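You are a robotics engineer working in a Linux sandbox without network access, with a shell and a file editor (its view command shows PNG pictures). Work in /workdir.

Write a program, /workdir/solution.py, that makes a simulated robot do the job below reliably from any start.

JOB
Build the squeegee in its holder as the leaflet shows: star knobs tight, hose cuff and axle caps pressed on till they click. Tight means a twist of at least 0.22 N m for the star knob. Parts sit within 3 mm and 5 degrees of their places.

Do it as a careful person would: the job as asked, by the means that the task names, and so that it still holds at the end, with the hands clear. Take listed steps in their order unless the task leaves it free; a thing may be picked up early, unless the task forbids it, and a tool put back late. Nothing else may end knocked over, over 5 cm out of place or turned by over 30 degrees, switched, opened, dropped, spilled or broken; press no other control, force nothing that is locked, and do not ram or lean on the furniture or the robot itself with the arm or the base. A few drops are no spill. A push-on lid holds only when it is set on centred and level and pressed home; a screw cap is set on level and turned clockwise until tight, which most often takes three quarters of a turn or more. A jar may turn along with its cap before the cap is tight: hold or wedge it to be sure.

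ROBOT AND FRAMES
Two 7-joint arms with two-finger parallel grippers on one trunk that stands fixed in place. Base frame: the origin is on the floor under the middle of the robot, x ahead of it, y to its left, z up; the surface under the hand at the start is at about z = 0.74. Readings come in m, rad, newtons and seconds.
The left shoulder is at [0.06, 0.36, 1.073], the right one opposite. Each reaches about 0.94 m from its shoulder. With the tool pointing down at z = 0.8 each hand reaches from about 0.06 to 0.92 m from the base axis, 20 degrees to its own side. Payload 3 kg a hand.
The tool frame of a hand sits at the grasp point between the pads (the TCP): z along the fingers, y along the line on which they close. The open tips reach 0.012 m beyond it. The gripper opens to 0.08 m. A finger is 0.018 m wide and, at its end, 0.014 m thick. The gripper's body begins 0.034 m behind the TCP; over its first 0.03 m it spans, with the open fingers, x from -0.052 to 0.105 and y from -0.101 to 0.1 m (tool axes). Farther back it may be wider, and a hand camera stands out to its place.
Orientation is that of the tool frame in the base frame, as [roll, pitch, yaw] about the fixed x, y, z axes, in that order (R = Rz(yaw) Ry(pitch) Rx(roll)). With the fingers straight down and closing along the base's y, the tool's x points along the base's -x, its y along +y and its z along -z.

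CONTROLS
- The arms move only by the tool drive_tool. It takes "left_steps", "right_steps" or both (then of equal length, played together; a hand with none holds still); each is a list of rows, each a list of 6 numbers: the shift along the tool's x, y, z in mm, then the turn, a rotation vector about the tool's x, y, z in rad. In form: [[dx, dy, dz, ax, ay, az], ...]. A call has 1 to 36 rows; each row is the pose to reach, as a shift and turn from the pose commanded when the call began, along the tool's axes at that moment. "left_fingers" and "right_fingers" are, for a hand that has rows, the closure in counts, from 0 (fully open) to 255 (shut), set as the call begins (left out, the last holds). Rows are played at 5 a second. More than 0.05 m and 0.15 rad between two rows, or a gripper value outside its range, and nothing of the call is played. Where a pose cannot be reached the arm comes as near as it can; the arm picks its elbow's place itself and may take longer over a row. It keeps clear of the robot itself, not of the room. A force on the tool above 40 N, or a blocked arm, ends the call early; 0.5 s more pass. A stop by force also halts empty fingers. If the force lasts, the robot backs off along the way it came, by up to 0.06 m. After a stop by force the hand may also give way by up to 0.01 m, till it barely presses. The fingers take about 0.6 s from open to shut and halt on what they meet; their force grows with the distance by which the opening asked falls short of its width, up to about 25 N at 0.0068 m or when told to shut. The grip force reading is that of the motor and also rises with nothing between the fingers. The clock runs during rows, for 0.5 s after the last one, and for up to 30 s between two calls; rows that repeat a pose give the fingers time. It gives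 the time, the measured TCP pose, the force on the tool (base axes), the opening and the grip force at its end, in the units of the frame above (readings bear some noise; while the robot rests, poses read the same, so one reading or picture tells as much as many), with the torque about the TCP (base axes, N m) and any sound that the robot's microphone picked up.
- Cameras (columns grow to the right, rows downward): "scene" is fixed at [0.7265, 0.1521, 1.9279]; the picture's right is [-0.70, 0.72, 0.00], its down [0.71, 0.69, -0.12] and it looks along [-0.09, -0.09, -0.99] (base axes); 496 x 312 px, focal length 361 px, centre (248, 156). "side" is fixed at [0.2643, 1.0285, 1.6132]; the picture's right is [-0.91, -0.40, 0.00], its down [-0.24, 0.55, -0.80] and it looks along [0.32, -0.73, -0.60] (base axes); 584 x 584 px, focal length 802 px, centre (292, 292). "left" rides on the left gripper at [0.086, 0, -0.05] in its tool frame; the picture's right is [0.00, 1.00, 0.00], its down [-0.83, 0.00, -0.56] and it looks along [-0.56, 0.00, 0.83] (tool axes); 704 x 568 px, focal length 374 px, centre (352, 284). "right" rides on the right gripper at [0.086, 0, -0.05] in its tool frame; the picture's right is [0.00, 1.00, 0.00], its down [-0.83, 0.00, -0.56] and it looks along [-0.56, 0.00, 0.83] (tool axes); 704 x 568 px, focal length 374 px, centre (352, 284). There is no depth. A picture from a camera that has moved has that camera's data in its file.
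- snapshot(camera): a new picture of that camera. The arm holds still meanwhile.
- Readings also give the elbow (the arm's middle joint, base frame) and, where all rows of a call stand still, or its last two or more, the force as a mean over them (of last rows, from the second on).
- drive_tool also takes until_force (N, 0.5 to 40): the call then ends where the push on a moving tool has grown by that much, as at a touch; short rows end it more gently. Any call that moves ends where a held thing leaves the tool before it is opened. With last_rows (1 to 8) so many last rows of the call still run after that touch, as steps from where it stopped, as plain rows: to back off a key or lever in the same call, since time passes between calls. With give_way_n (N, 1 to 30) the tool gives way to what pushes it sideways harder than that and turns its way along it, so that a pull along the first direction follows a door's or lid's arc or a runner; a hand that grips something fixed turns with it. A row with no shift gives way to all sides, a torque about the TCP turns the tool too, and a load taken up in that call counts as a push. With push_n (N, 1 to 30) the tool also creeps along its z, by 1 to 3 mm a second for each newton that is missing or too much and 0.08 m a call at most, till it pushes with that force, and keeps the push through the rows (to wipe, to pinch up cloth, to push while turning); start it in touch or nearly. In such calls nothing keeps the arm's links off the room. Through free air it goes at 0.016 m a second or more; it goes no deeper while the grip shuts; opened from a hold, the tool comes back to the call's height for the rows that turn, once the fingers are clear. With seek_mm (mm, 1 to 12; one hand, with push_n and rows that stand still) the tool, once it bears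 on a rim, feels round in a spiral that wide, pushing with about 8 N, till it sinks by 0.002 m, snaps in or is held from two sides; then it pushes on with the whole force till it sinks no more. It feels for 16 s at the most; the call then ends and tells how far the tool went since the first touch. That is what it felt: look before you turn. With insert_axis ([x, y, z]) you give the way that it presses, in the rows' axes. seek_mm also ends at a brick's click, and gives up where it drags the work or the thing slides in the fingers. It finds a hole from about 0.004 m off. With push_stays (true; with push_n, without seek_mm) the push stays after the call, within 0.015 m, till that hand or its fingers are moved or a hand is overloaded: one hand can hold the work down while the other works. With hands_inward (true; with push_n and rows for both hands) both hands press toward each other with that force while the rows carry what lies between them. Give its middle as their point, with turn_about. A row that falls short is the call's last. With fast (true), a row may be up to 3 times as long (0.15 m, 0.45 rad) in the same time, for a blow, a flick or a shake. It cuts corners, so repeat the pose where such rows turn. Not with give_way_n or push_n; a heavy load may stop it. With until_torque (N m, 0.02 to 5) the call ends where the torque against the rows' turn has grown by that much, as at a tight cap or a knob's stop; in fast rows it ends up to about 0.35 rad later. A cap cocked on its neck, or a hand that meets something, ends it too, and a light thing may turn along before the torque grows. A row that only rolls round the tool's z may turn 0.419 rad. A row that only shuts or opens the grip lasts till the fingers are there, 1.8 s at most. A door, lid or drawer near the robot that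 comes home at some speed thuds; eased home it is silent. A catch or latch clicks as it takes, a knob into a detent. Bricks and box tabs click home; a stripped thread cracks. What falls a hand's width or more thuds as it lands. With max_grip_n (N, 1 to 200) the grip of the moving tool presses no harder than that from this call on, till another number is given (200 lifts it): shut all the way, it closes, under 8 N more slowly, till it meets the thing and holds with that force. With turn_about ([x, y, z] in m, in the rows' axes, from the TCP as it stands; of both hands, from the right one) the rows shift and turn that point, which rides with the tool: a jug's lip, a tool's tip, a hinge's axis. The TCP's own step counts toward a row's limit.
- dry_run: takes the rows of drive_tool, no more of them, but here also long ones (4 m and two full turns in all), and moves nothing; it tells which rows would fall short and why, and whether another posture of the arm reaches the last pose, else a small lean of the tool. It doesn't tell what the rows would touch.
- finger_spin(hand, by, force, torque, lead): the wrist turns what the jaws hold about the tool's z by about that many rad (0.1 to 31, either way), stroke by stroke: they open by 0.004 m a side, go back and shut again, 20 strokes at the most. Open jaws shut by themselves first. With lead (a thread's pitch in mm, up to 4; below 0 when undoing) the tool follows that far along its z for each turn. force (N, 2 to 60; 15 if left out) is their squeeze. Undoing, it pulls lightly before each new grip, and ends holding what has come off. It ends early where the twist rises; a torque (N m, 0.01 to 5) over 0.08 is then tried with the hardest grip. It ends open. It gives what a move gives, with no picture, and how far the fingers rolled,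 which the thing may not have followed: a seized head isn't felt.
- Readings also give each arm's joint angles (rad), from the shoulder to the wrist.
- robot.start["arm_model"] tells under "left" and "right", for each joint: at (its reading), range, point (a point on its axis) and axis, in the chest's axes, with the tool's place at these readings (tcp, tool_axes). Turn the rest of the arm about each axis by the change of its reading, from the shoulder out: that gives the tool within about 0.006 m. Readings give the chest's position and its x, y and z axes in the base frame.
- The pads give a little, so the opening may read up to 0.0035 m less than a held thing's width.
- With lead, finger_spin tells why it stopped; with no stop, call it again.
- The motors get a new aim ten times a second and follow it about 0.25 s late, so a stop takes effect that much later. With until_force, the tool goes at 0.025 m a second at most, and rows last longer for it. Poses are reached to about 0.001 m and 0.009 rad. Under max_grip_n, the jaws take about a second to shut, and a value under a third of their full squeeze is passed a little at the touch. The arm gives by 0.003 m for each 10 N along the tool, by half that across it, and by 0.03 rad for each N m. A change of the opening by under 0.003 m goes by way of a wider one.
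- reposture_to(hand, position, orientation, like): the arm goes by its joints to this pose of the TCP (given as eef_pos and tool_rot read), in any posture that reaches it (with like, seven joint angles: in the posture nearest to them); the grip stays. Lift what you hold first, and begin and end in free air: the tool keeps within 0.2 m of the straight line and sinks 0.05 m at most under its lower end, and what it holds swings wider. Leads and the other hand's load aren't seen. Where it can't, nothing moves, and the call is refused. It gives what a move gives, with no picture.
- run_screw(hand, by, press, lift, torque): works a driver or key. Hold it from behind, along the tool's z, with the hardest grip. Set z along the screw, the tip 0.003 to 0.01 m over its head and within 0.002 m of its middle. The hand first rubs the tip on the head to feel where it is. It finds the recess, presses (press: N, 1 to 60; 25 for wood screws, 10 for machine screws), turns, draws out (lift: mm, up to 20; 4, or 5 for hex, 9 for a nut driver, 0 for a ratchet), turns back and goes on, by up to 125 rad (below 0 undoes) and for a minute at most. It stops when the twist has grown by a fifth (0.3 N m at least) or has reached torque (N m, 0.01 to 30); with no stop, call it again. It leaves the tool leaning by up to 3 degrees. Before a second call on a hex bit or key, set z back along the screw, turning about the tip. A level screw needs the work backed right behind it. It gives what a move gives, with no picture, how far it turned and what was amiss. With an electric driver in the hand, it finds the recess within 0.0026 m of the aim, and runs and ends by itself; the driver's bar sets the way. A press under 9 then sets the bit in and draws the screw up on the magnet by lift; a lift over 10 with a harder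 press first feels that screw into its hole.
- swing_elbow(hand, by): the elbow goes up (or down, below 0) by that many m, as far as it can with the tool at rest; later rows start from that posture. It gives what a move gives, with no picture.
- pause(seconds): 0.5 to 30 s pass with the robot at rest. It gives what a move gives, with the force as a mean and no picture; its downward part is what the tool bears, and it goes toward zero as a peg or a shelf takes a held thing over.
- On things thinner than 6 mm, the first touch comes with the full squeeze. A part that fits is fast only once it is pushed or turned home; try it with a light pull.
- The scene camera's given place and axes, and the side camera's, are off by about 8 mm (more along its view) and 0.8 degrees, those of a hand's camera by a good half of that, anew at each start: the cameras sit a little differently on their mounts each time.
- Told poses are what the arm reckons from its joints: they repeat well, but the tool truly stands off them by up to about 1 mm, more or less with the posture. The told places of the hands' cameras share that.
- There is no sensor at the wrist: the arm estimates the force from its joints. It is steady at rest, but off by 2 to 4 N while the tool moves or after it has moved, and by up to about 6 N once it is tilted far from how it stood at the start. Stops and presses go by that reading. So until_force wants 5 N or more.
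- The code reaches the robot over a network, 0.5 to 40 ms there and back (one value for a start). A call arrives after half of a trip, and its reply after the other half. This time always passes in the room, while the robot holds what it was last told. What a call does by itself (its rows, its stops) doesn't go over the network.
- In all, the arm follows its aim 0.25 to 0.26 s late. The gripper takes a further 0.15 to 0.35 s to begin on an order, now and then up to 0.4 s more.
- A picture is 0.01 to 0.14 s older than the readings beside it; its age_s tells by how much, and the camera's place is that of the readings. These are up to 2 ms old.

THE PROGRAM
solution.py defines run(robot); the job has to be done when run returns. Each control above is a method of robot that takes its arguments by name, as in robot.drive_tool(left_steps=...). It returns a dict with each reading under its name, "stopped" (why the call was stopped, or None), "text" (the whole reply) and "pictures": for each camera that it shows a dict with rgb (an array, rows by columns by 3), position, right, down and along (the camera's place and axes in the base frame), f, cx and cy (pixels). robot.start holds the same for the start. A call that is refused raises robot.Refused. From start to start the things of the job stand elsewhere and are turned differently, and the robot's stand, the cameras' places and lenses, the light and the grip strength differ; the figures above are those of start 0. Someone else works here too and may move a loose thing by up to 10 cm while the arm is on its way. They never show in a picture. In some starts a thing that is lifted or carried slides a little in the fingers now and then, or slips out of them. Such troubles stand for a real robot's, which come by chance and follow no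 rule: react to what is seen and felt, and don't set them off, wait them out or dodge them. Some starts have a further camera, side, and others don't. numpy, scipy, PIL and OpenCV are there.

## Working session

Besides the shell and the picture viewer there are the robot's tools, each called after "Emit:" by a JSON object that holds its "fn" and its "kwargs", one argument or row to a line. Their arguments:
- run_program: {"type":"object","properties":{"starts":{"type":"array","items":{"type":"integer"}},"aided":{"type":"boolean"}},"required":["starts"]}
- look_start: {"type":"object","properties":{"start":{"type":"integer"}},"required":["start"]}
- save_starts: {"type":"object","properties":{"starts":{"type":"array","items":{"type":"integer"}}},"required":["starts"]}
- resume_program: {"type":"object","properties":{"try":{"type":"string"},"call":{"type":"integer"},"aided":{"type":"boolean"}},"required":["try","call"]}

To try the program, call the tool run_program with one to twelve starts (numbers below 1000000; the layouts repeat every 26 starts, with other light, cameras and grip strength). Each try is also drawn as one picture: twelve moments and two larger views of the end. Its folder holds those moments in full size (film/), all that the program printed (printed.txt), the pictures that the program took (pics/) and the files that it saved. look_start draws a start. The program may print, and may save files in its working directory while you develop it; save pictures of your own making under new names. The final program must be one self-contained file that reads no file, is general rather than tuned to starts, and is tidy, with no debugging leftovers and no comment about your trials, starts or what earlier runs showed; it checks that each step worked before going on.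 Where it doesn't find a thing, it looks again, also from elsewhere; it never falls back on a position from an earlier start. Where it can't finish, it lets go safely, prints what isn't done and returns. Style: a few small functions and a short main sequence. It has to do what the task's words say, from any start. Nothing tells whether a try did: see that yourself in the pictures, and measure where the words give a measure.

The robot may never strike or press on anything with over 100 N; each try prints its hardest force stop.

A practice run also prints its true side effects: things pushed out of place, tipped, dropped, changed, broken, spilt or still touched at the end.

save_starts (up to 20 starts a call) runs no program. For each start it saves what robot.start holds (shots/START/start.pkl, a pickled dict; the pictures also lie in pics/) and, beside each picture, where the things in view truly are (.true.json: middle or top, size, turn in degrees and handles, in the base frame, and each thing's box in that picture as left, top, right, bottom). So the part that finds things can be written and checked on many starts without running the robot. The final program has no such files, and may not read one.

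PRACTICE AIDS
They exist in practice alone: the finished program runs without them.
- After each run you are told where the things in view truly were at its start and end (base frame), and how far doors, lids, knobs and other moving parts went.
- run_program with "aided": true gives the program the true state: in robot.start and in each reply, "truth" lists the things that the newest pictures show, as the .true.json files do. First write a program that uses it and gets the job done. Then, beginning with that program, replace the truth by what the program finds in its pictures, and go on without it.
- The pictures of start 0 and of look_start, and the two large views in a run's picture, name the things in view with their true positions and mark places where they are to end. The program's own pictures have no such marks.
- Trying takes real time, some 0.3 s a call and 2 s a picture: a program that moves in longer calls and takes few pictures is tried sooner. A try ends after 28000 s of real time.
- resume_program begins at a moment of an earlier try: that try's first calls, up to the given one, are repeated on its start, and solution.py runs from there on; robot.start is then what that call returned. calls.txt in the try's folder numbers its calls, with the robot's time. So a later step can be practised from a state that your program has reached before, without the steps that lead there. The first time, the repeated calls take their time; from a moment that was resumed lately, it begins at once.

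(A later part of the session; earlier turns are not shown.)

```bash
cd /workdir && cat src/45_plan.py src/48_check.py src/50_arcs.py
```

```text
# ---------------------------------------------------------------- choosing a grip

LEANS = np.arange(0.1, 0.91, 0.1)
YAWS = np.arange(-12, 13) * np.pi / 12
# Ways to grip a part: play of the fingers, length of a level slide in, how far they stop short, cost.
WAYS_IN = [(0.016, 0, 0, 0), (0.008, 0, 0, 0.3), (0.005, 0, 0, 0.9),
           (0.014, 0.04, 0, 1.0), (0.008, 0.04, 0, 1.3), (0.008, 0.04, 0.003, 2.2)]


class Relief:
    """The height of a set of convex pieces over the whole bench, on a grid of 1 mm."""

    CORNER, SIZE = np.array([0.35, -0.85]), np.array([800, 1700])

    def __init__(self, pieces):
        self.tops = {0: np.full(self.SIZE, TABLE, np.float32)}
        for corners in sorted(pieces, key=lambda corners: corners[:, 2].max()):
            cv2.fillConvexPoly(self.tops[0], cv2.convexHull(np.column_stack(self.cells(corners)[::-1])),
                               corners[:, 2].max())

    def cells(self, points):
        return tuple(np.clip((points[:, :2] - self.CORNER) * 1000 + 0.5, 0, self.SIZE - 1).astype(np.int32).T)

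    def rise(self, points, margin):
        """How far the points have to rise to be over all that is within the margin, in mm."""
        if margin not in self.tops:
            shape = cv2.MORPH_ELLIPSE if margin < 7 else cv2.MORPH_RECT
            self.tops[margin] = cv2.dilate(self.tops[0], cv2.getStructuringElement(shape, (2 * margin + 1,) * 2))
        return np.max(self.tops[margin][self.cells(points)] - points[:, 2], initial=-1)

    def crowding(self, points):
        """What it costs to bring the points down this near to things."""
        costs = ((5, 0), (3, 0.3), (2, 0.8), (1, 1.6))
        return next((cost for margin, cost in costs if self.rise(points, margin) < -0.001), np.inf)

    def roomiest(self, moves, points):
        """The first of the moves that gives the points ample room on the bench, or else most room."""
        room = cv2.distanceTransform(np.uint8(self.tops[0] < TABLE + 0.001), cv2.DIST_L2, 5)
        return max(moves, key=lambda move: min(room[self.cells(apply(move, points))].min(), 55))


def obstacles(job, hand, but=None, below=np.inf):
    """The relief of all that stands on the bench; what begins above a height is left out."""
    placed = [(BODY_PIECES, hand.body), *((part.kind.pieces, hand.body @ part.pose) for part in job.built),
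              *((part.kind.pieces, part.pose) for part in job.loose if part is not but)]
    pieces = [apply(pose, piece) for pieces, pose in placed for piece in pieces]
    return Relief([piece for piece in pieces if piece[:, 2].min() < below] + job.leaflet)


@cache
def hand_points(opening):
    """Points on the lower part of a hand, in the tool frame."""
    a = opening * 500
    slabs = [(-9, 9, a, a + 13.5, z) for z in (12, 8, 4, 0, -3, -6)]
    slabs += [(-10, 10, a + 8, a + min(8.5 - 0.84 * z, 27), z) for z in (-10, -14, -18, -22, -26, -30)]
    slabs += [(-x, x, 0, 101, z) for x, z in ((16, -34), (17.5, -39), (19, -44), (21, -50), (25, -58), (30, -66))]
    slabs += [(-52, -30, 0, 16, -44), (72, 105, 0, 20, -47)]
    return np.array([(x, side * y, z) for x0, x1, y0, y1, z in slabs for side in (-1, 1)
                     for x in np.linspace(x0, x1, 6) for y in np.linspace(y0, y1, int((y1 - y0) / 4) + 2)]) / 1000


def round_grip(kind, place, yaw, lean):
    """The tool pose with the middle of the pads on the axis of a part that stands at this place."""
    height = kind.grip_height + 0.009 * (np.cos(lean) + np.sin(lean))
    return tool(place[:3, 3] + [0, 0, height], yaw, lean) @ shift(z=-0.003)


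def backed(pose, by):
    """A leaning tool pose, drawn back level."""
    return shift(*-by * pose[:2, 2] / np.linalg.norm(pose[:2, 2])) @ pose


@dataclass
class Stance:
    """A way to have the fingers round a part."""
    cost: float = np.inf
    pose: np.ndarray = None
    opening: float = 0.0
    slide: float = 0.0      # the level way in, to a part under the body's edge
    drop: float = 0.0       # how high over its place a part is let go
    stroke: float = 0.0     # how far a knob is turned with one grip


def grips(hand, kind, place, lean, yaws):
    """The grips at these yaws from facing the place that the hand reaches, with their costs."""
    poses = [(round_grip(kind, place, hand.facing(place[:3, 3]) + yaw, lean), 0.3 * (1 - np.cos(yaw))) for yaw in yaws]
    return [(pose, cost) for pose, cost in poses if hand.reaches(pose)]


class Planner:
    """Chooses how one hand picks a loose part up and sets it down."""

    def __init__(self, job, hand, part):
        self.hand, self.part, self.tried = hand, part, job.tried
        self.relief, self.floor = obstacles(job, hand, part), obstacles(job, hand, part, below=TABLE + 0.02)

    def way_in(self, pose, opening, slide):
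        """What it costs to bring the hand to a pose, and to take the part out the same way."""
        own = apply(self.part.pose, ring(self.part.kind.radius - 0.003, self.part.kind.height))
        points = np.vstack([apply(pose, hand_points(opening)), own])
        back = (backed(pose, slide) - pose)[:3, 3]
        cost = self.relief.crowding(points + back)
        if slide and cost < np.inf:
            points = np.vstack([points + share * back for share in np.arange(0, 1, 0.15)])
            low = points[:, 2] < TABLE + PLATE - PLATE_THICKNESS - 0.002
            cost = max(cost, self.floor.crowding(points[low]), self.relief.crowding(points[~low]))
        return cost

    def pick(self, lean):
        kind, place, yaws, best = self.part.kind, self.part.pose, YAWS, Stance()
        if kind is KNOB:
            yaws = heading(place) - np.pi / 2 - self.hand.facing(place[:3, 3]) + np.arange(10) * np.pi / 5
        for (play, slide, short, extra), (pose, cost) in product(WAYS_IN, grips(self.hand, kind, place, lean, yaws)):
            cost += extra + sum(abs(pose - other).max() < 0.15 for other in self.tried)
            if cost < best.cost:
                cost += self.way_in(backed(pose, short), kind.grip_width + play, slide)
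            if cost < best.cost:
                best = Stance(cost, backed(pose, short), kind.grip_width + play, slide)
        return best

    def put(self, place, lean):
        kind, best, yaws = self.part.kind, Stance(), YAWS
        ways = [(drop, 0, 60 * drop) for drop in ((0,) if kind in (CUFF, CAP) else (0, 0.004, 0.008, 0.012))]
        if kind is KNOB and place[2, 3] > TABLE:
            ways, yaws = [(0, LOBE, 0), (0, LOBE / 2, 1)], np.arange(0, 1.3, 0.05)
        for (drop, stroke, extra), (pose, cost) in product(ways, grips(self.hand, kind, place, lean, yaws)):
            poses = [raised(place @ turn(z=-angle) @ inv(place) @ pose, drop) for angle in np.arange(0, stroke + 0.1, LOBE / 4)]
            cost += extra
            if cost < best.cost and self.hand.reaches(*poses):
                points = hand_points(kind.grip_width + 0.006)
                cost += self.relief.crowding(np.vstack([apply(pose, points) for pose in poses]))
                if cost < best.cost:
                    best = Stance(cost, poses[0], drop=drop, stroke=stroke)
        return best


def plan_carry(job, part, place_for):
    """The cost of carrying a part to a place, with the best hand and lean for it."""
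    best = (np.inf, None, None)
    for hand in job.hands:
        planner = Planner(job, hand, part)
        for lean in LEANS:
            cost = lean
            if cost < best[0]:
                cost += planner.pick(lean).cost
            if cost < best[0]:
                cost += planner.put(place_for(hand), lean).cost
            if cost < best[0]:
                best = (cost, hand, lean)
    return best


def free_place(job, but):
    """The emptiest place on the bench that both hands reach."""
    x = job.hands[0].body[0, 3]
    places = [shift(x - back, y, TABLE) for back in (0.15, 0.13, 0.17) for y in (0, 0.03, -0.03, 0.06, -0.06, 0.1, -0.1)]
    return obstacles(job, job.hands[0], but).roomiest(places, np.zeros((1, 3)))


# ---------------------------------------------------------------- checking

def in_fingers(hand, view, kind, held, spread, most=0.045):
    """Measures how a part sits in the fingers; one that has slid or turned too far is not used as it is."""
    expected = hand.pose @ held
    pose, support = fit(view, HUBS.get(kind, kind), expected, spread, hand.pose, (8, 4, 2) if kind in ROUND else (24, 16, 8, 4, 2))
    view.hide(kind.pieces, pose)
    sunk = abs(pose[2, 3] - expected[2, 3]) if kind in ROUND else 0
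    if kind in ROUND:       # its height is known better than the picture tells
        seen, due = (apply(p, [0, 0, kind.height / 2]) for p in (pose, expected))
        pose = shift(*(view.ground(view.project(seen), due[2]) - seen)) @ pose
    slip = untwist(inv(hand.pose) @ pose @ inv(held))
    if support < 0.45 or sunk > 0.0055 or np.linalg.norm(slip[:3]) > 0.0035 or np.linalg.norm(slip[3:]) > most:
        raise Setback(f"the {kind.name} has slid in the fingers")
    return inv(hand.pose) @ pose


def on_body(view, hand, kind, seat, spread):
    """Measures a part at its seat, leaving out the post that stands up through it."""
    for y, radius, top in POSTS:
        rim = seat[2, 3] + kind.height
        if kind in ROUND and kind not in (KNOB, CAP) and abs(y - seat[1, 3]) < 0.01 and rim < top:
            view.hide([np.vstack([ring(radius, rim), ring(radius, top + 0.008 * (y == 0))])], hand.body @ on_arc(y), 2)
    return measure(view, replace(kind, pieces=SHOWING[kind]) if kind in SHOWING else kind, hand.body @ seat, spread)


def is_seated(hand, kind, seat):
    spread = (0.001, 0.001, 0.005, 0.02, 0.02, 0.2) if kind in ROUND else (0.001, 0.002, 0.02, 0.1, 0.02, 0.004)
    part = on_body(hand.look(), hand, kind, seat, spread)
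    off = untwist(inv(hand.body @ seat) @ part.pose)
    least, slack = (0.15, 0.0075) if kind is GRID else (0.25, 0.0035)
    return part.score > least and off[2] < slack and abs(off[3]) < (0.08 if kind in ROUND else 0.03)


def leave_seated(hand, kind, seat, play):
    """Lets go and looks; a part that is not home is taken up again."""
    pose, source = hand.aim, hand.source
    hand.let_go(play)
    if not is_seated(hand, kind, seat):
        hand.feel(pose)
        hand.take(kind)
        hand.source = source
        raise Setback(f"the {kind.name} did not go home")


# ---------------------------------------------------------------- carrying and setting down

def carry(job, hand, kind, held, goal):
    """Carries a part to the goal, no higher than the things on the way ask for."""
    relief = obstacles(job, hand)
    points = np.vstack([hand_points(round(hand.width, 3)), apply(held, np.vstack(kind.pieces))])
    level = at_height(goal, hand.aim[2, 3])
    poses = [hand.aim, *hand.path([level], 0.025)]
    needs = [relief.rise(apply(pose, points), 25) + 0.009 for pose in poses[1:]]
    rises = np.maximum.accumulate(np.maximum(needs + [goal[2, 3] - level[2, 3]], 0.032))
    hand.go(*map(raised, poses, rises), goal, pace=0.03)


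def lower(hand, kind, goal, slack):
    """Lowers the held part to within the slack of its goal, feeling for the hole where it bears."""
    for _ in range(3):
        hand.feel(at_height(hand.aim, goal[2, 3]), pace=0.002)
        if hand.pose[2, 3] < goal[2, 3] + slack or hand.clicked:
            return
        if not hand.seek():
            break
    raise Setback(f"the {kind.name} did not go on")


# ---------------------------------------------------------------- the strips and the cover

OVER_NECK = NECK_TOP + 0.012


def arc_grip(hand, y, z, depth, lean=0.0, roll=0.0):
    """The tool's pose in an arc's frame, closing across it with the camera toward its end."""
    y *= hand.side
    return (on_arc(y, z) @ turn(z=-np.arcsin(y / ARC)) @ turn(y=-roll)
            @ tool((0, 0, 0), -hand.side * np.pi / 2, lean) @ shift(z=-depth))


def pick_arc(job, hand, part, grip, opening, squeeze=200):
    """Looks at a long part from close by and grips it. Returns how it is held."""
    hand.travel(within_reach(hand, part.pose @ arc_grip(hand, 0.098, part.kind.height + 0.07, 0)), width=0.08)
    view = job.look_at_bench(hand)
    part = measure(view, part.kind, match_ends(view, part.kind, measure(view, part.kind, part.pose).pose))
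    if part.score < 0.35:
        raise Setback(f"the {part.kind.name} is not where it was")
    hand.go(raised(part.pose @ grip, 0.07), raised(part.pose @ grip, 0.025), width=opening)
    if hand.feel(part.pose @ grip):
        raise Setback(f"the fingers struck the {part.kind.name}")
    hand.take(part.kind, squeeze)
    return inv(hand.pose) @ part.pose


def drag_strip(job, hand, strip, wanted):
    """Drags a strip to where the wanted grip is free and in reach, by whatever spot the fingers fit round."""
    relief = obstacles(job, hand)
    grips = [arc_grip(hand, y, 0.0445, 0.008) for y in sorted(np.linspace(-0.174, 0.174, 31), key=abs)]
    grip = min(grips, key=lambda grip: relief.crowding(apply(strip.pose @ grip, hand_points(0.018))))
    back = np.clip(hand.body[0, 3] - 0.232 - strip.pose[0, 3], -0.04, 0)
    moves = [shift(x, y) for x in np.arange(back, 0.061, 0.01) for y in (0, 0.03, -0.03)]
    moves = [move for move in moves if hand.reaches(move @ strip.pose @ wanted)] or moves
    move = relief.roomiest(moves, apply(strip.pose, np.vstack(STRIP)))
    pick_arc(job, hand, strip, grip, 0.018)
    hand.go(move @ raised(hand.aim, 0.001), pace=0.01)
    hand.let_go()


def fit_strip(job, kind, seat):
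    """Lowers a strip into its slot, one end first. A far slot needs a slanting grip."""
    hand = job.beside_body()
    grip, opening, short, squeeze = arc_grip(hand, 0.098, 0.0445, 0.008), 0.022, 0.001, 200
    if not hand.reaches(hand.body @ seat @ grip):
        grip, opening, short, squeeze = arc_grip(hand, 0.098, 0.0445, 0.0092, roll=0.7), 0.028, 0.016, 12
    strip = find_arc(job, hand, kind)
    crowded = obstacles(job, hand).crowding(apply(strip.pose @ grip, hand_points(opening))) == np.inf
    if crowded or not hand.reaches(strip.pose @ grip):
        drag_strip(job, hand, strip, grip)
        strip = find_arc(job, hand, kind)
    held = pick_arc(job, hand, strip, grip, opening, squeeze)
    nose_down = turn(x=-0.03 * hand.side)
    hand.travel(raised(hand.body @ seat @ nose_down @ inv(held), 0.068), height=TRAVEL - 0.024, pace=0.03)
    view = hand.look()
    held = in_fingers(hand, view, kind, held, (0.005, 0.0004, 0.003, 0.04, 0.05, 0.008), most=0.2)
    body, support = fit(view, None, hand.body, (0.001, 0.001, 0.0003, 0, 0, 0.004), reaches=(4, 2), edges=slot_edges)
    goal = (body if support > 0.35 else hand.body) @ seat
    hand.trim(raised(goal @ nose_down @ inv(held), 0.048))
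    goal = goal @ inv(held)
    hand.feel(raised(hand.aim, -0.018), raised(goal, 0.02), raised(goal, short), pace=0.003)
    if hand.pose[2, 3] > goal[2, 3] + 0.028:
        raise Setback(f"the {kind.name} did not enter its slot")
    leave_seated(hand, kind, seat, 0.008)


def draw_cover(hand, cover):
    """Draws the cover clear of the body with one finger in its middle hole."""
    pose = tool(cover.pose[:3, 3] + [0, 0, 0.0045], 0, -0.2, hand.side * 0.12) @ shift(0, hand.side * 0.0468, -0.012)
    hand.travel(raised(pose, 0.02), width=0.08)
    if not hand.feel(pose):
        hand.feel(shift(hand.body[0, 3] - 0.155 - cover.pose[0, 3]) @ pose, force=20, pace=0.005)
    hand.go(raised(hand.aim, 0.03), settle=0)


def fit_cover(job, kind, seat):
    """Lowers the cover over the neck. Over a far body it is held tilted and slides the last bit."""
    hand = job.beside_body()
    cover = find_arc(job, hand, kind)
    if cover.pose[0, 3] > hand.body[0, 3] - 0.138:
        draw_cover(hand, cover)
        cover = find_arc(job, hand, kind)
    if cover.pose[0, 3] > hand.body[0, 3] - 0.138:
        raise Setback("the cover lies too near the body")
    grips = [arc_grip(hand, 0, 0.0015 + 0.009 * (np.cos(lean) - np.sin(lean)), 0.003, lean)
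             for lean in (0, -0.12, -0.24, -0.35)]
    ways = [(raised(hand.body @ seat, 0 if tilt < 0.07 else 0.025) @ turn(y=-tilt), grip)
            for tilt in np.arange(0, 0.6, 0.02) for grip in grips]
    goal, grip = next((way for way in ways if hand.reaches(way[0] @ way[1])), ways[-1])
    held = pick_arc(job, hand, cover, grip, 0.075)
    carry(job, hand, kind, held, at_height(goal, TABLE + PLATE + OVER_NECK) @ inv(held))
    held = in_fingers(hand, hand.look(), kind, held, (0.0005, 0.0004, 0.001, 0.03, 0.1, 0.008))
    hand.trim(at_height(goal, TABLE + PLATE + NECK_TOP + 0.006) @ inv(held))
    lower(hand, kind, goal @ inv(held), 0.004)
    leave_seated(hand, kind, seat, 0.015)
```

```bash
cd /workdir && cat src/60_round.py src/80_run.py dev/debug.py
```

```text
# ---------------------------------------------------------------- the round parts

def approach(planner, stance, back, height):
    """Brings the hand at least this high over a stance, and clear of all that is near."""
    hand, pose = planner.hand, backed(stance.pose, stance.slide + back)
    pose = raised(pose, max(planner.relief.rise(apply(pose, hand_points(stance.opening)), 6) + 0.006, height))
    if abs(at_height(hand.aim, pose[2, 3]) - pose).max() > 0.012:
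        hand.travel(pose, width=stance.opening)
    hand.trim(pose, width=stance.opening)


def look_closely(job, planner, stance):
    """Measures a loose part and its neighbours, from further back where the body hides it."""
    part = planner.part
    part.score = 0
    for back in (0, 0.04, 0.08):
        approach(planner, stance, back, 0.045)
        job.notice(job.look_at_bench(planner.hand), ROUND)
        for other in job.loose:
            if other is not part and other.kind is part.kind and distance(other.pose, part.pose) < part.kind.radius:
                return other
    job.loose = [other for other in job.loose if other is not part]
    raise Setback(f"a {part.kind.name} is not where it was")


def grasp(hand, kind, stance):
    """Brings the fingers round a part, grips it and takes it out from under the body's edge."""
    entry = backed(stance.pose, stance.slide)
    try:
        for goal in (entry, stance.pose) if stance.slide else (entry,):
            if hand.feel(goal) and distance(hand.pose, goal) > 0.003:
                raise Setback(f"the fingers struck something by the {kind.name}")
        hand.take(kind)
        hand.source = entry
        return hand.pose
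    finally:
        if stance.slide:
            hand.feel(raised(hand.aim, 0.001), raised(at_height(entry, hand.aim[2, 3]), 0.001), force=15)


def pick_round(job, part, place_for):
    """Picks a round part up. Returns the hand, how it holds the part, and its stance at the part's place."""
    kind, job.missed = part.kind, part.pose[:2, 3]
    cost, hand, lean = plan_carry(job, part, place_for)
    if cost == np.inf:
        raise Setback(f"the hands can't get at a {kind.name}")
    planner = Planner(job, job.use(hand), part)
    planner = Planner(job, hand, look_closely(job, planner, planner.pick(lean)))
    part, pick, put = planner.part, planner.pick(lean), planner.put(place_for(hand), lean)
    if pick.cost + put.cost == np.inf:
        raise Setback(f"the fingers don't fit round a {kind.name}")
    approach(planner, pick, 0, kind.height - kind.grip_height + 0.004)
    job.tried.append(pick.pose)
    gripped = grasp(hand, kind, pick)
    job.loose.remove(part)
    if kind is not KNOB:
        part.pose = shift(*part.pose[:3, 3]) @ turn(z=np.arctan2(-gripped[0, 1], gripped[1, 1]))
    held = inv(gripped) @ at_height(part.pose, TABLE)
    return hand, shift(y=np.sign(held[1, 3]) * kind.wall - held[1, 3]) @ held, put


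def hand_over(job, part):
    """Moves a part to the middle of the bench, where both hands reach it. Returns it as it then lies."""
    place = free_place(job, part)
    hand, held, stance = pick_round(job, part, lambda hand: place)
    carry(job, hand, part.kind, held, raised(stance.pose, 0.008))
    hand.feel(raised(stance.pose, 0.0005), pace=0.002)
    job.loose.append(Part(part.kind, at_height(hand.pose @ held, TABLE)))
    hand.let_go()
    return job.loose[-1]


def choose(job, kind, seat):
    """The leftmost part of a kind that the hands get at; one that is awkward to bring is first set out."""
    for part in sorted(find_round(job, kind), key=lambda part: -part.pose[1, 3]):
        cost, place = plan_carry(job, part, lambda hand: hand.body @ seat)[0], free_place(job, part)
        if cost < 2.5:
            return part
        spare = plan_carry(job, part, lambda hand: place)[0]
        if min(cost, spare) < np.inf:
            return part if cost < spare + 0.5 else hand_over(job, part)
    return part


def post_place(job, hand, view, kind, seat):
    """Where a seat is, corrected by the part that is already on its post."""
    for part in job.built:
        if part.kind is GUIDES.get(kind) and abs(part.pose[1, 3] - seat[1, 3]) < 0.01:
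            seen = on_body(view, hand, part.kind, part.pose, (0.002, 0.002, 0.0005, 0, 0, 0))
            if seen.score > 0.4:
                return at_height(seen.pose, (hand.body @ seat)[2, 3])
    return hand.body @ seat


def bring(job, kind, seat):
    """Fetches a part and holds it just over its post. Returns the hand, the grip and the stance."""
    hand, held, stance = pick_round(job, choose(job, kind, seat), lambda hand: hand.body @ seat)
    rise = obstacles(job, hand).rise((hand.body @ seat)[None, :3, 3], 2)
    over = raised(stance.pose, max(rise + 0.012, OVER_NECK - seat[2, 3]) - stance.drop)
    carry(job, hand, kind, held, backed(over, kind.radius * (kind in GUIDES)))
    view = hand.look()
    held = in_fingers(hand, view, kind, held, (0.002, 0.0006, 0.002, 0.005, 0.02, 0.02))
    place = raised(post_place(job, hand, view, kind, seat), stance.drop)
    stance.pose = shift(*(place[:3, 3] - (stance.pose @ held)[:3, 3])) @ stance.pose
    hand.trim(raised(stance.pose, rise + 0.003 - stance.drop))
    return hand, held, stance


def fit_loose(job, kind, seat):
    """Sets on a part that only has to rest on its seat."""
    hand, _, stance = bring(job, kind, seat)
    lower(hand, kind, stance.pose, 0.0025)
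    leave_seated(hand, kind, seat, 0.006)


def fit_seal(job, kind, seat):
    """The seal is oval in the grip: the fingers ease off over the neck, and then press it home."""
    hand, _, stance = bring(job, kind, seat)
    hand.grip(0.0425)
    hand.feel(stance.pose, pace=0.002)
    hand.let_go(0.008)
    for _ in range(2):
        if is_seated(hand, kind, seat):
            return
        hand.go(raised(stance.pose, 0.04), width=0.035)
        hand.feel(raised(stance.pose, 0.006 - stance.drop), force=8, pace=0.002)
        hand.go(raised(stance.pose, 0.05), width=0.05)
    if not is_seated(hand, kind, seat):
        raise Setback("the seal did not go home")


def fit_snap(job, kind, seat):
    """Sets a part on and presses, harder each time, till it clicks."""
    hand, _, stance = bring(job, kind, seat)
    lower(hand, kind, stance.pose, 0.007)
    for force in (12, 20, 28):
        hand.feel(raised(hand.aim, -0.03), force=force, pace=0.0015)
        if hand.clicked:
            return hand.let_go()
    raise Setback(f"the {kind.name} did not click")


def screw_down(hand, axis, stroke):
    """Turns the held knob stroke by stroke till a fresh grip can't turn it. Returns whether so."""
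    start, floor = raised(hand.aim, -0.001), hand.aim[2, 3] - 0.0075

    def swung(angles):
        return [axis @ turn(z=-angle) @ inv(axis) @ at_height(start, max(floor, start[2, 3] - angle * LEAD))
                for angle in angles]

    for _ in range(round(60 / stroke)):
        tight = hand.play(swung([0, 0, *np.arange(0, stroke + 0.01, LOBE / 10)]), 0, until_torque=TIGHT)
        angle = -untwist(hand.aim @ inv(start))[5]
        if tight and angle < 0.2 and start[2, 3] < floor + 0.002:
            return True
        start = at_height(start, max(floor, start[2, 3] - angle * LEAD))
        if stroke < LOBE and not tight:
            start = start @ shift(y=2 * (inv(start) @ axis)[1, 3])
        hand.play([hand.aim] * 2 + swung(np.linspace(angle, 0, 4)[1:]), 0.045, fast=True)
    return False


def fit_knob(job, kind, seat):
    hand, held, stance = bring(job, kind, seat)
    hand.feel(raised(stance.pose, 0.003), pace=0.002)
    if not screw_down(hand, shift(*(hand.pose @ held)[:3, 3]), stance.stroke):
        hand.grip(0)
        raise Setback("a star knob did not tighten")
    leave_seated(hand, kind, seat, 0.01)


# ---------------------------------------------------------------- the job

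STEPS = [(fit_strip, PLAIN, shift(-SLOT_OFFSET, 0, -0.04)),
         (fit_strip, NOTCHED, shift(SLOT_OFFSET, 0, -0.04)),
         (fit_cover, COVER, shift(z=0.009)),
         *((fit_loose, WASHER, on_arc(y, 0.018)) for y in STUDS),
         *((fit_knob, KNOB, on_arc(y, 0.026)) for y in STUDS),
         (fit_loose, GRID, shift(z=0.038)),
         (fit_seal, SEAL, shift(z=0.018)),
         (fit_snap, CUFF, shift(z=0.0267)),
         *((fit_loose, BUSH, on_arc(y, 0.0)) for y in AXLES),
         *((fit_loose, WHEEL, on_arc(y, 0.0025)) for y in AXLES),
         *((fit_snap, CAP, on_arc(y, 0.021)) for y in AXLES)]


def put_back(hand):
    """Sets what the hand still holds down where it came from, and lifts the hand clear."""
    if hand.source is not None and hand.width > 0.003:
        hand.feel(raised(hand.aim, 0.01), force=30)
        if not hand.feel(at_height(hand.aim, max(hand.aim[2, 3], TRAVEL - 0.03)), force=15):
            hand.travel(raised(hand.source, 0.02), pace=0.03)
            hand.feel(raised(hand.source, 0.0005), pace=0.002)
    hand.let_go()


def recover(job):
    """Frees the hands and looks again where the part in work was last seen."""
    for hand in job.hands:
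        try:
            if hand.source is not None or hand.aim[2, 3] < TRAVEL:
                put_back(hand)
        except Setback:
            hand.let_go()
    if job.missed is not None:
        scan(job, job.hands[int(job.missed[1] < 0)], *job.missed, 0.28)


def attempt(job, step, *details, tries=8):
    """Does one step, beginning it afresh after a setback. Returns whether it worked."""
    job.tried = []
    for _ in range(tries):
        job.missed = None
        try:
            step(job, *details)
            return True
        except Setback as setback:
            print(f"Setback: {setback}.")
        with suppress(Setback):
            recover(job)
    return False


def build(job):
    for step, kind, seat in STEPS[len(job.built):]:
        if not attempt(job, step, kind, seat):
            return
        job.built.append(Part(kind, seat))


def run(robot):
    job = Job(robot)
    if attempt(job, survey):
        build(job)
    for hand in job.hands:
        with suppress(Setback):
            hand.park()
    left = [kind.name for _, kind, _ in STEPS[len(job.built):]]
    print("Not done: " + ", ".join(left) if left else "The squeegee is built.")


# ======== dev hooks
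import pickle, time, traceback, os, builtins
np.set_printoptions(precision=4, suppress=True, linewidth=200)
LOG = []; EVENTS = []; VERBOSE = [False]; HANDS = {}
def note(*a):
    t = HANDS['left'].readings['t'] if HANDS else 0
    line = f"[{t:.0f} c{CALLS[0]} v{len(LOG)-1} {time.time() - T0:.0f}] " + ' '.join(str(x) for x in a); EVENTS.append(line)
    with open('trace.txt', 'a') as f: f.write(line + '\n')
CALLS = [0]; T0 = time.time()
def mm(p): return np.round(untwist(p) * 1000, 1).tolist()
_init = Hand.__init__
def _i(self, robot, name, readings):
    _init(self, robot, name, readings); HANDS[name] = self
Hand.__init__ = _i
def _look(self):
    CALLS[0] += 1
    pic = self.robot.snapshot(camera=self.name)["pictures"][self.name]
    v = View(pic, self); v.index = len(LOG)
    import inspect
    LOG.append(dict({k: x for k, x in pic.items() if k != 'rgb'}, jpg=cv2.imencode('.png', pic['rgb'])[1] if SAVE_PICS else None, cam=self.name, tcp=self.pose, width=self.width, gain=self.gain, mount=self.mount, body=self.body, fits=[], tag=inspect.stack()[1].function, t=self.readings['t']))
    return v
SAVE_PICS = False
Hand.look = _look
_fit = fit
def fit(view, kind, pose, *a, **k):
    r = _fit(view, kind, pose, *a, **k)
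    if hasattr(view, 'index'):
        LOG[view.index]['fits'].append((kind.name if kind else 'body', pose, r[0], r[1]))
        if kind is None: note('  fit', kind.name if kind else 'body', 'sup %.2f' % r[1], 'at', np.round(r[0][:3, 3], 4).tolist(), 'moved', mm(inv(pose) @ r[0]))
    return r
_play = Hand.play
def _p(self, poses, width=None, **o):
    CALLS[0] += 1
    import inspect
    try: e = _play(self, poses, width, **dict(o))
    except Setback as x: note('REFUSED', x); raise
    r = self.readings
    extra = ' | '.join(l for l in r['text'].split('\n') if not l.startswith(('t:', 'left_', 'right_', 'chest', 'left j', 'right j')))
    who = '>'.join(f.function for f in inspect.stack()[1:3][::-1])
    o = {k: v for k, v in o.items() if k != 'insert_axis'}
    note(self.name[0], who, len(poses), 'w>%.4f' % width if width is not None else '', o or '', 'p', self.read('eef_pos').tolist(), 'miss', np.round(np.r_[self.pose[:3, 3] - poses[-1][:3, 3], untwist(self.pose @ inv(poses[-1]))[3:]] * 1000, 1).tolist(), 'F', self.read('ft_force').tolist(), 'T', self.read('ft_torque').tolist(), 'w', self.width, float(self.read('grip_force')), extra)
    return e
Hand.play = _p
_measure = measure
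def measure(view, kind, *a, **k):
    n = len(LOG[view.index]['fits']) if hasattr(view, 'index') else 0
    p = _measure(view, kind, *a, **k)
    if hasattr(view, 'index'):
        LOG[view.index]['fits'][n:] = [(kind.name, a[0], p.pose, p.score)]
    return p
def dump():
    pickle.dump(LOG, open('log.pkl', 'wb'))
_run = run
def print(*a, **k):
    note('PRINT', *a)
    if not str(a[0]).startswith('Setback'): builtins.print(str(a[0])[:60], *a[1:], **k)
def run(robot):
    t0 = time.time()
    try: _run(robot)
    except Exception: 
        note(traceback.format_exc()); builtins.print(traceback.format_exc()[-400:])
    dump(); print('real s', round(time.time() - t0), 'cpu', round(time.process_time()))
ALL_KINDS = {k.name: k for k in (PLAIN, NOTCHED, COVER) + ROUND}
def mark(job, name):
    """saves the state so that a resumed try can go on from here"""
    st = dict(hands=[{k: v for k, v in h.__dict__.items() if k not in ('robot', 'readings')} for h in job.hands],
              loose=[(p.kind.name, p.pose, p.score) for p in job.loose], built=[(p.kind.name, p.pose, p.score) for p in job.built],
              leaflet=job.leaflet, readings={k: v for k, v in job.hands[0].readings.items() if k not in ('pictures', 'truth')}, calls=CALLS[0])
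    pickle.dump(st, open(f'state_{CALLS[0]}.pkl', 'wb')); note('MARK', name, CALLS[0]); dump()
def restore(robot, path):
    import base64; st = pickle.loads(base64.b64decode(path)); job = Job.__new__(Job); job.hands = []
    for d in st['hands']:
        h = Hand.__new__(Hand); h.__dict__.update(d); h.robot = robot; h.readings = st['readings']; h.readings.update({k: v for k, v in robot.start.items() if k in h.readings}); h.aim = h.pose if distance(h.aim, h.pose) > 0.0015 else h.aim; job.hands.append(h); HANDS[h.name] = h
    job.missed = None; job.tried = []; job.leaflet = st.get('leaflet', [])
    for h in job.hands: h.__dict__.setdefault('source', None); h.__dict__.setdefault('clicked', False)
    job.loose, job.built = ([Part(ALL_KINDS[n], p, s) for n, p, s in st[k]] for k in ('loose', 'built')); CALLS[0] = st['calls']
    return job
def truth_near(hand, place, r=0.03):
    CALLS[0] += 1
    t = hand.robot.snapshot(camera=hand.name).get('truth') or []
    if isinstance(t, dict): t = t.get('things', t)
    try: return [(x['name'], x['centre'], x.get('yaw'), x.get('tilt'), x.get('foot_top_z')) for x in t if 'centre' in x and np.hypot(x['centre'][0] - place[0, 3], x['centre'][1] - place[1, 3]) < r]
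    except Exception: return str(t)[:400]
START = os.getcwd().split('start')[-1]
_attempt = attempt
SKIP = []; TRUST = []; GO_ON = False
def attempt(job, step, *a, **k):
    name = a[0].name if a else 'survey'
    if a and a[0] in SKIP: return True
    note('STEP', len(job.built), name)
    if a: mark(job, f'before {len(job.built)} {name}')
    r = _attempt(job, step, *a, **(dict(tries=4) if GO_ON else k))
    if a and not r and GO_ON: note('GAVE UP', name); r = True
    if not a: pickle.dump(([h.body for h in job.hands], [(p.kind.name, p.pose, p.score) for p in job.loose], job.leaflet), open('layout.pkl', 'wb'))
    if not a: note('LOOSE', len(job.loose), [(p.kind.name.split()[-1], *np.round(p.pose[:2, 3] * 1000).astype(int).tolist(), round(float(p.score), 2)) for p in job.loose])
    return r
_in_fingers = in_fingers
def in_fingers(hand, view, kind, held, spread):
    try: return _in_fingers(hand, view, kind, held, spread)
    finally:
        _, _, p, sc = [f for f in LOG[view.index]['fits'] if f[0] == kind.name][-1]; note('HELD', kind.name, round(float(sc), 2), mm(inv(hand.pose) @ p @ inv(held)))
_on_body = on_body
def on_body(view, hand, kind, seat, spread):
    p = _on_body(view, hand, kind, seat, spread); note('ONBODY', LOG[view.index]['tag'], kind.name, round(float(p.score), 2), mm(inv(hand.body @ seat) @ p.pose)); return p
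_is_seated = is_seated
def is_seated(hand, kind, seat):
    r = _is_seated(hand, kind, seat)
    if not r: note('NOT SEATED', kind.name)
    return r or kind in TRUST
_plan_carry = plan_carry
def plan_carry(job, part, place_for):
    r = _plan_carry(job, part, place_for); note('PLAN', part.kind.name, np.round(part.pose[:2, 3], 3), round(r[0], 2), r[1] and r[1].name, r[2] and round(r[2], 2)); return r
_grasp = grasp
def grasp(hand, kind, stance):
    note('GRASP', kind.name, 'cost %.2f' % stance.cost, 'play %.0f' % ((stance.opening - kind.grip_width) * 1000), 'slide', stance.slide); return _grasp(hand, kind, stance)
```

```bash
cd /workdir && cat tools/plans.py; cat /tmp/d1.py; cat tools/ed.py; cat tools/pics.py; cat tools/sb.py; cat res.sh; ls dev tools runs | tr '\n' ' '
```

```text
"""plans every round part of every layout offline"""
import sys,time; sys.path.insert(0,'/workdir/tools')
from surv import *
def job_of(L):
    job=Job.__new__(Job); job.built=[]; job.tried=[]; f=f'/workdir/dev/layout_{L}.pkl'
    if os.path.exists(f):
        bodies,loose,job.leaflet=pickle.load(open(f,'rb')); job.loose=[Part(KINDS[n],p,s) for n,p,s in loose]
    else:
        T=truth(L); c=[t for t in T if t['name']=='clamp cover'][0]['centre']
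        bodies=[shift(.8546 if c[0]>.75 else .8046,round(c[1]/.05)*.05,TABLE+PLATE)]*2; job.leaflet=[]
        job.loose=[Part(KINDS[t['name']],shift(*t['centre'][:2],TABLE)@turn(z=np.radians(t.get('yaw') or 0))) for t in T if KINDS[t['name']] in ROUND]
    job.hands=[H(n,b) for n,b in zip(('left','right'),bodies)]
    return job
if __name__=='__main__':
  for L in map(int,sys.argv[1:]):
    job=job_of(L); t0=time.time(); out=[]; body=job.hands[0].body
    for step,kind,seat in STEPS:
        parts=[p for p in job.loose if p.kind is kind]
        if kind in ROUND and parts:
            part=max(parts,key=lambda p:p.pose[1,3]); cost,hand,lean=plan_carry(job,part,lambda h:h.body@seat); tag=''
            if cost>2.5:
                fp=free_place(job,part); c2,h2,l2=plan_carry(job,part,lambda h:fp)
                if not cost<c2+.5:
                    tag='HO'; s=h2 and Planner(job,h2,part).pick(l2); rel=np.round((inv(body)@part.pose)[:2,3]*1000).astype(int); rel[0]-=sag(rel[1]/1000)*1000 if abs(rel[1])<300 else 0
                    part.pose=fp; c3=plan_carry(job,part,lambda h:h.body@seat)[0]
                    if c2>1.5 or c3>1.5: out.append(f"{kind.name.split()[-1]}{rel.tolist()} HO {c2:.1f}"+(f" l{l2:.1f} o{(s.opening-kind.grip_width)*1000:.0f} s{s.slide}" if h2 else '')+f" then {c3:.1f}")
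                    else: out.append('ho')
            if not tag and cost>1.5:
                pl=Planner(job,hand,part); s=pl.pick(lean); u=pl.put(hand.body@seat,lean); rel=np.round((inv(body)@part.pose)[:2,3]*1000).astype(int); rel[0]-=sag(rel[1]/1000)*1000 if abs(rel[1])<300 else 0
                out.append(f"{kind.name.split()[-1]}{rel.tolist()} {cost:.1f} l{lean:.1f} o{(s.opening-kind.grip_width)*1000:.0f} s{s.slide} put{u.cost:.1f}")
            job.loose.remove(part)
        job.built.append(Part(kind,seat))
    print(L,f'{time.time()-t0:.0f}s',' | '.join(out),flush=True)
import sys; sys.path.insert(0,'/workdir/tools')
from plans import *
def upto(L,kind,n=0):
    job=job_of(L); i=[i for i,s in enumerate(STEPS) if s[1] is kind][n]
    job.built=[Part(k,s) for _,k,s in STEPS[:i]]; done={k for _,k,_ in STEPS[:i]}-{kind}; job.loose=[p for p in job.loose if p.kind not in done]
    return job,STEPS[i][2]
def near(job,kind,rel):
    b=job.hands[0].body; q=apply(b,[rel[0]/1000+sag(rel[1]/1000),rel[1]/1000,0]); return min([p for p in job.loose if p.kind is kind],key=lambda p:np.hypot(*(p.pose[:2,3]-q[:2])))
if __name__=='__main__':
  for L,kind,rel in ((3,BUSH,(56,-250)),(3,CAP,(25,209)),(6,WASHER,(29,-252)),(8,WASHER,(-11,212)),(8,SEAL,(76,190)),(8,CAP,(59,-176)),(24,WHEEL,(65,311)),(25,KNOB,(50,-86))):
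    job,seat=upto(L,kind); p=near(job,kind,rel); print('L',L,kind.name,p.pose[:2,3],'body',job.hands[0].body[:2,3])
    for h in job.hands:
        d=np.hypot(*(p.pose[:2,3]-h.shoulder[:2]))
        if d>.9: continue
        pl=Planner(job,h,p); print('  ',h.name,'d %.3f'%d,[(round(float(l),1),len(g),round(1000*min([pl.relief.rise(apply(q,hand_points(kind.grip_width+.005)),1) for q,_ in g],default=1))) for l in LEANS if (g:=grips(h,kind,p.pose,l,YAWS))])
  for L,kind,n in ((4,SEAL,0),(24,KNOB,2),(24,KNOB,3)):
    job,seat=upto(L,kind,n); p=[p for p in job.loose if p.kind is kind][0]; print('L',L,kind.name,'body',job.hands[0].body[:2,3],seat[:3,3])
    for h in job.hands:
        pl=Planner(job,h,p); print('  ',h.name,'d %.3f'%np.hypot(*((h.body@seat)[:2,3]-h.shoulder[:2])),[(round(float(l),1),len(g),round(1000*min([pl.relief.rise(apply(q,hand_points(kind.grip_width+.006)),1) for q,_ in g],default=1))) for l in LEANS if (g:=grips(h,kind,h.body@seat,l,YAWS))])
def edit(f,*pairs):
    p='/workdir/src/'+f if not f.startswith('/') else f; s=open(p).read()
    for a,b in pairs:
        if isinstance(a,tuple): i=s.index(a[0]); a=s[i:s.index(a[1],i) if a[1] else None]
        assert a in s,(f,a); s=s.replace(a,b)
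    open(p,'w').write(s)
"""tools/pics.py RUN cols zoom size start:view ... -> crops round the last fitted part"""
import sys; sys.path.insert(0,'/workdir/tools')
from off import *
run,cols,zoom,sz=int(sys.argv[1]),int(sys.argv[2]),float(sys.argv[3]),int(sys.argv[4]); ims=[]; logs={}
for a in sys.argv[5:]:
    s,i,*which=a.split(':'); i=int(i)
    if s not in logs: logs[s]=load(f'/workdir/runs/{run:03d}_start{s}')
    e=logs[s][i]; v=view_of(e); fits=[(n,p) for n,_,p,_ in e['fits'] if n!='body']
    if which: fits=[f for f in fits if which[0] in f[0]]
    if e['tag']=='look_at_bench' and not which: fits=[]
    fits=fits[-1:] if which else list({n:(n,p) for n,p in fits}.values())
    c=v.project(apply(fits[0][1],[0,0,KINDS[fits[0][0]].height/2])) if fits and zoom>.75 else (352,284 if zoom<=.75 else 400)
    if e['tag']=='bring':
        for n,p in fits:
            if KINDS[n] in SQUEEZED: KINDS[n]=replace(KINDS[n],pieces=SQUEEZED[KINDS[n]])
    im=draw(v,fits,zoom,(*c,sz)); cv2.putText(im,f"{s}:{i} {e['tag']}",(4,16),0,0.5,(255,0,255),2); ims.append(im); KINDS[SEAL.name]=SEAL
tile(ims,cols)
"""compact list of setbacks per run"""
import sys,re
for d in sys.argv[1:]:
    out=[]; step=''
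    for l in open(d+'/trace.txt'):
        m=re.match(r'\[(\d+) c(\d+) v(-?\d+) \d+\] (.*)',l)
        if not m: 
            if 'Error' in l: out.append(l.strip()[:80])
            continue
        t,c,v,r=m.groups()
        if r.startswith('STEP'): step=r.split()[1]+r.split()[-1]
        elif r.startswith('LOOSE'): out.append('n='+r.split()[1])
        elif 'Setback' in r:
            r=r.split('Setback: ')[1].rstrip('.')
            for a,b in (('has slid in the fingers','slid'),('is not where it was','moved'),('did not go home','nothome'),("can't get at",'noplan'),('struck','struck'),('missed','missed'),('did not go on','noton'),('did not click','noclick'),('was found','notfound'),('was not found','notfound'),("don't fit",'nofit'),('was stopped','STOPPED'),('did not enter','noenter'),('not tighten','nottight')):
                if a in r: r=b
            out.append(f'{step}:{r[:30]}@c{c}v{v}')
        elif 'GAVE UP' in r: out.append('X')
        elif 'thud' in r: out.append(f'thud@c{c}')
        elif 'passed its limit' in r: out.append(f'40N@c{c}')
        elif 'leaves' in r or 'left the' in r: out.append(f'lost@c{c}')
    s=[]; last=None
    for o in out:
        k=o.split('@')[0]
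        if k==last: s[-1]+='+'
        else: s.append(o)
        last=k
    print(d.split('start')[1],' '.join(s))
#!/bin/bash
# res.sh RUNDIR CALL 'code' : builds a solution that goes on from a mark
cd /workdir
python3 - "$1" "$2" "$3" <<'P'
import sys,pickle,base64
run,call,code=sys.argv[1:]
open('/tmp/r.py','w').write('\n\ndef run(robot):\n    job = restore(robot, "%s")\n'%base64.b64encode(open(f'runs/{run}/state_{call}.pkl','rb').read()).decode()+''.join('    '+l+'\n' for l in code.split('\n')))
P
./build.sh /tmp/r.py
dev: debug.py e1.py e2.py e3.py e4.py layout_0.pkl layout_1.pkl layout_10.pkl layout_11.pkl layout_12.pkl layout_13.pkl layout_14.pkl layout_15.pkl layout_16.pkl layout_17.pkl layout_18.pkl layout_19.pkl layout_2.pkl layout_20.pkl layout_21.pkl layout_22.pkl layout_24.pkl layout_25.pkl layout_3.pkl layout_4.pkl layout_6.pkl layout_7.pkl layout_8.pkl layout_9.pkl lib0.py t1.py t2.py t3.py  runs: 003_start0 004_start0 005_start0 006_start0 007_start0 007_start13 008_start0 009_start0 009_start13 010_start0 010_start13 011_start13 012_start13 013_start13 014_start13 015_start13 016_start13 017_start13 018_start1 018_start2 018_start3 018_start4 018_start5 018_start6 018_start7 018_start8 019_start0 019_start1 019_start12 019_start2 019_start3 019_start8 020_start0 020_start12 020_start19 020_start20 020_start22 020_start24 020_start25 020_start29 020_start30 020_start32 020_start34 020_start9 021_start1 021_start10 021_start11 021_start13 021_start14 021_start15 021_start16 021_start17 021_start18 021_start2 021_start21 021_start7  tools: ba.py ed.py edge.py geo.py ik.py losses.py m.py meas.py off.py pics.py plans.py sb.py sheet.py surv.py tr.sh 
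```

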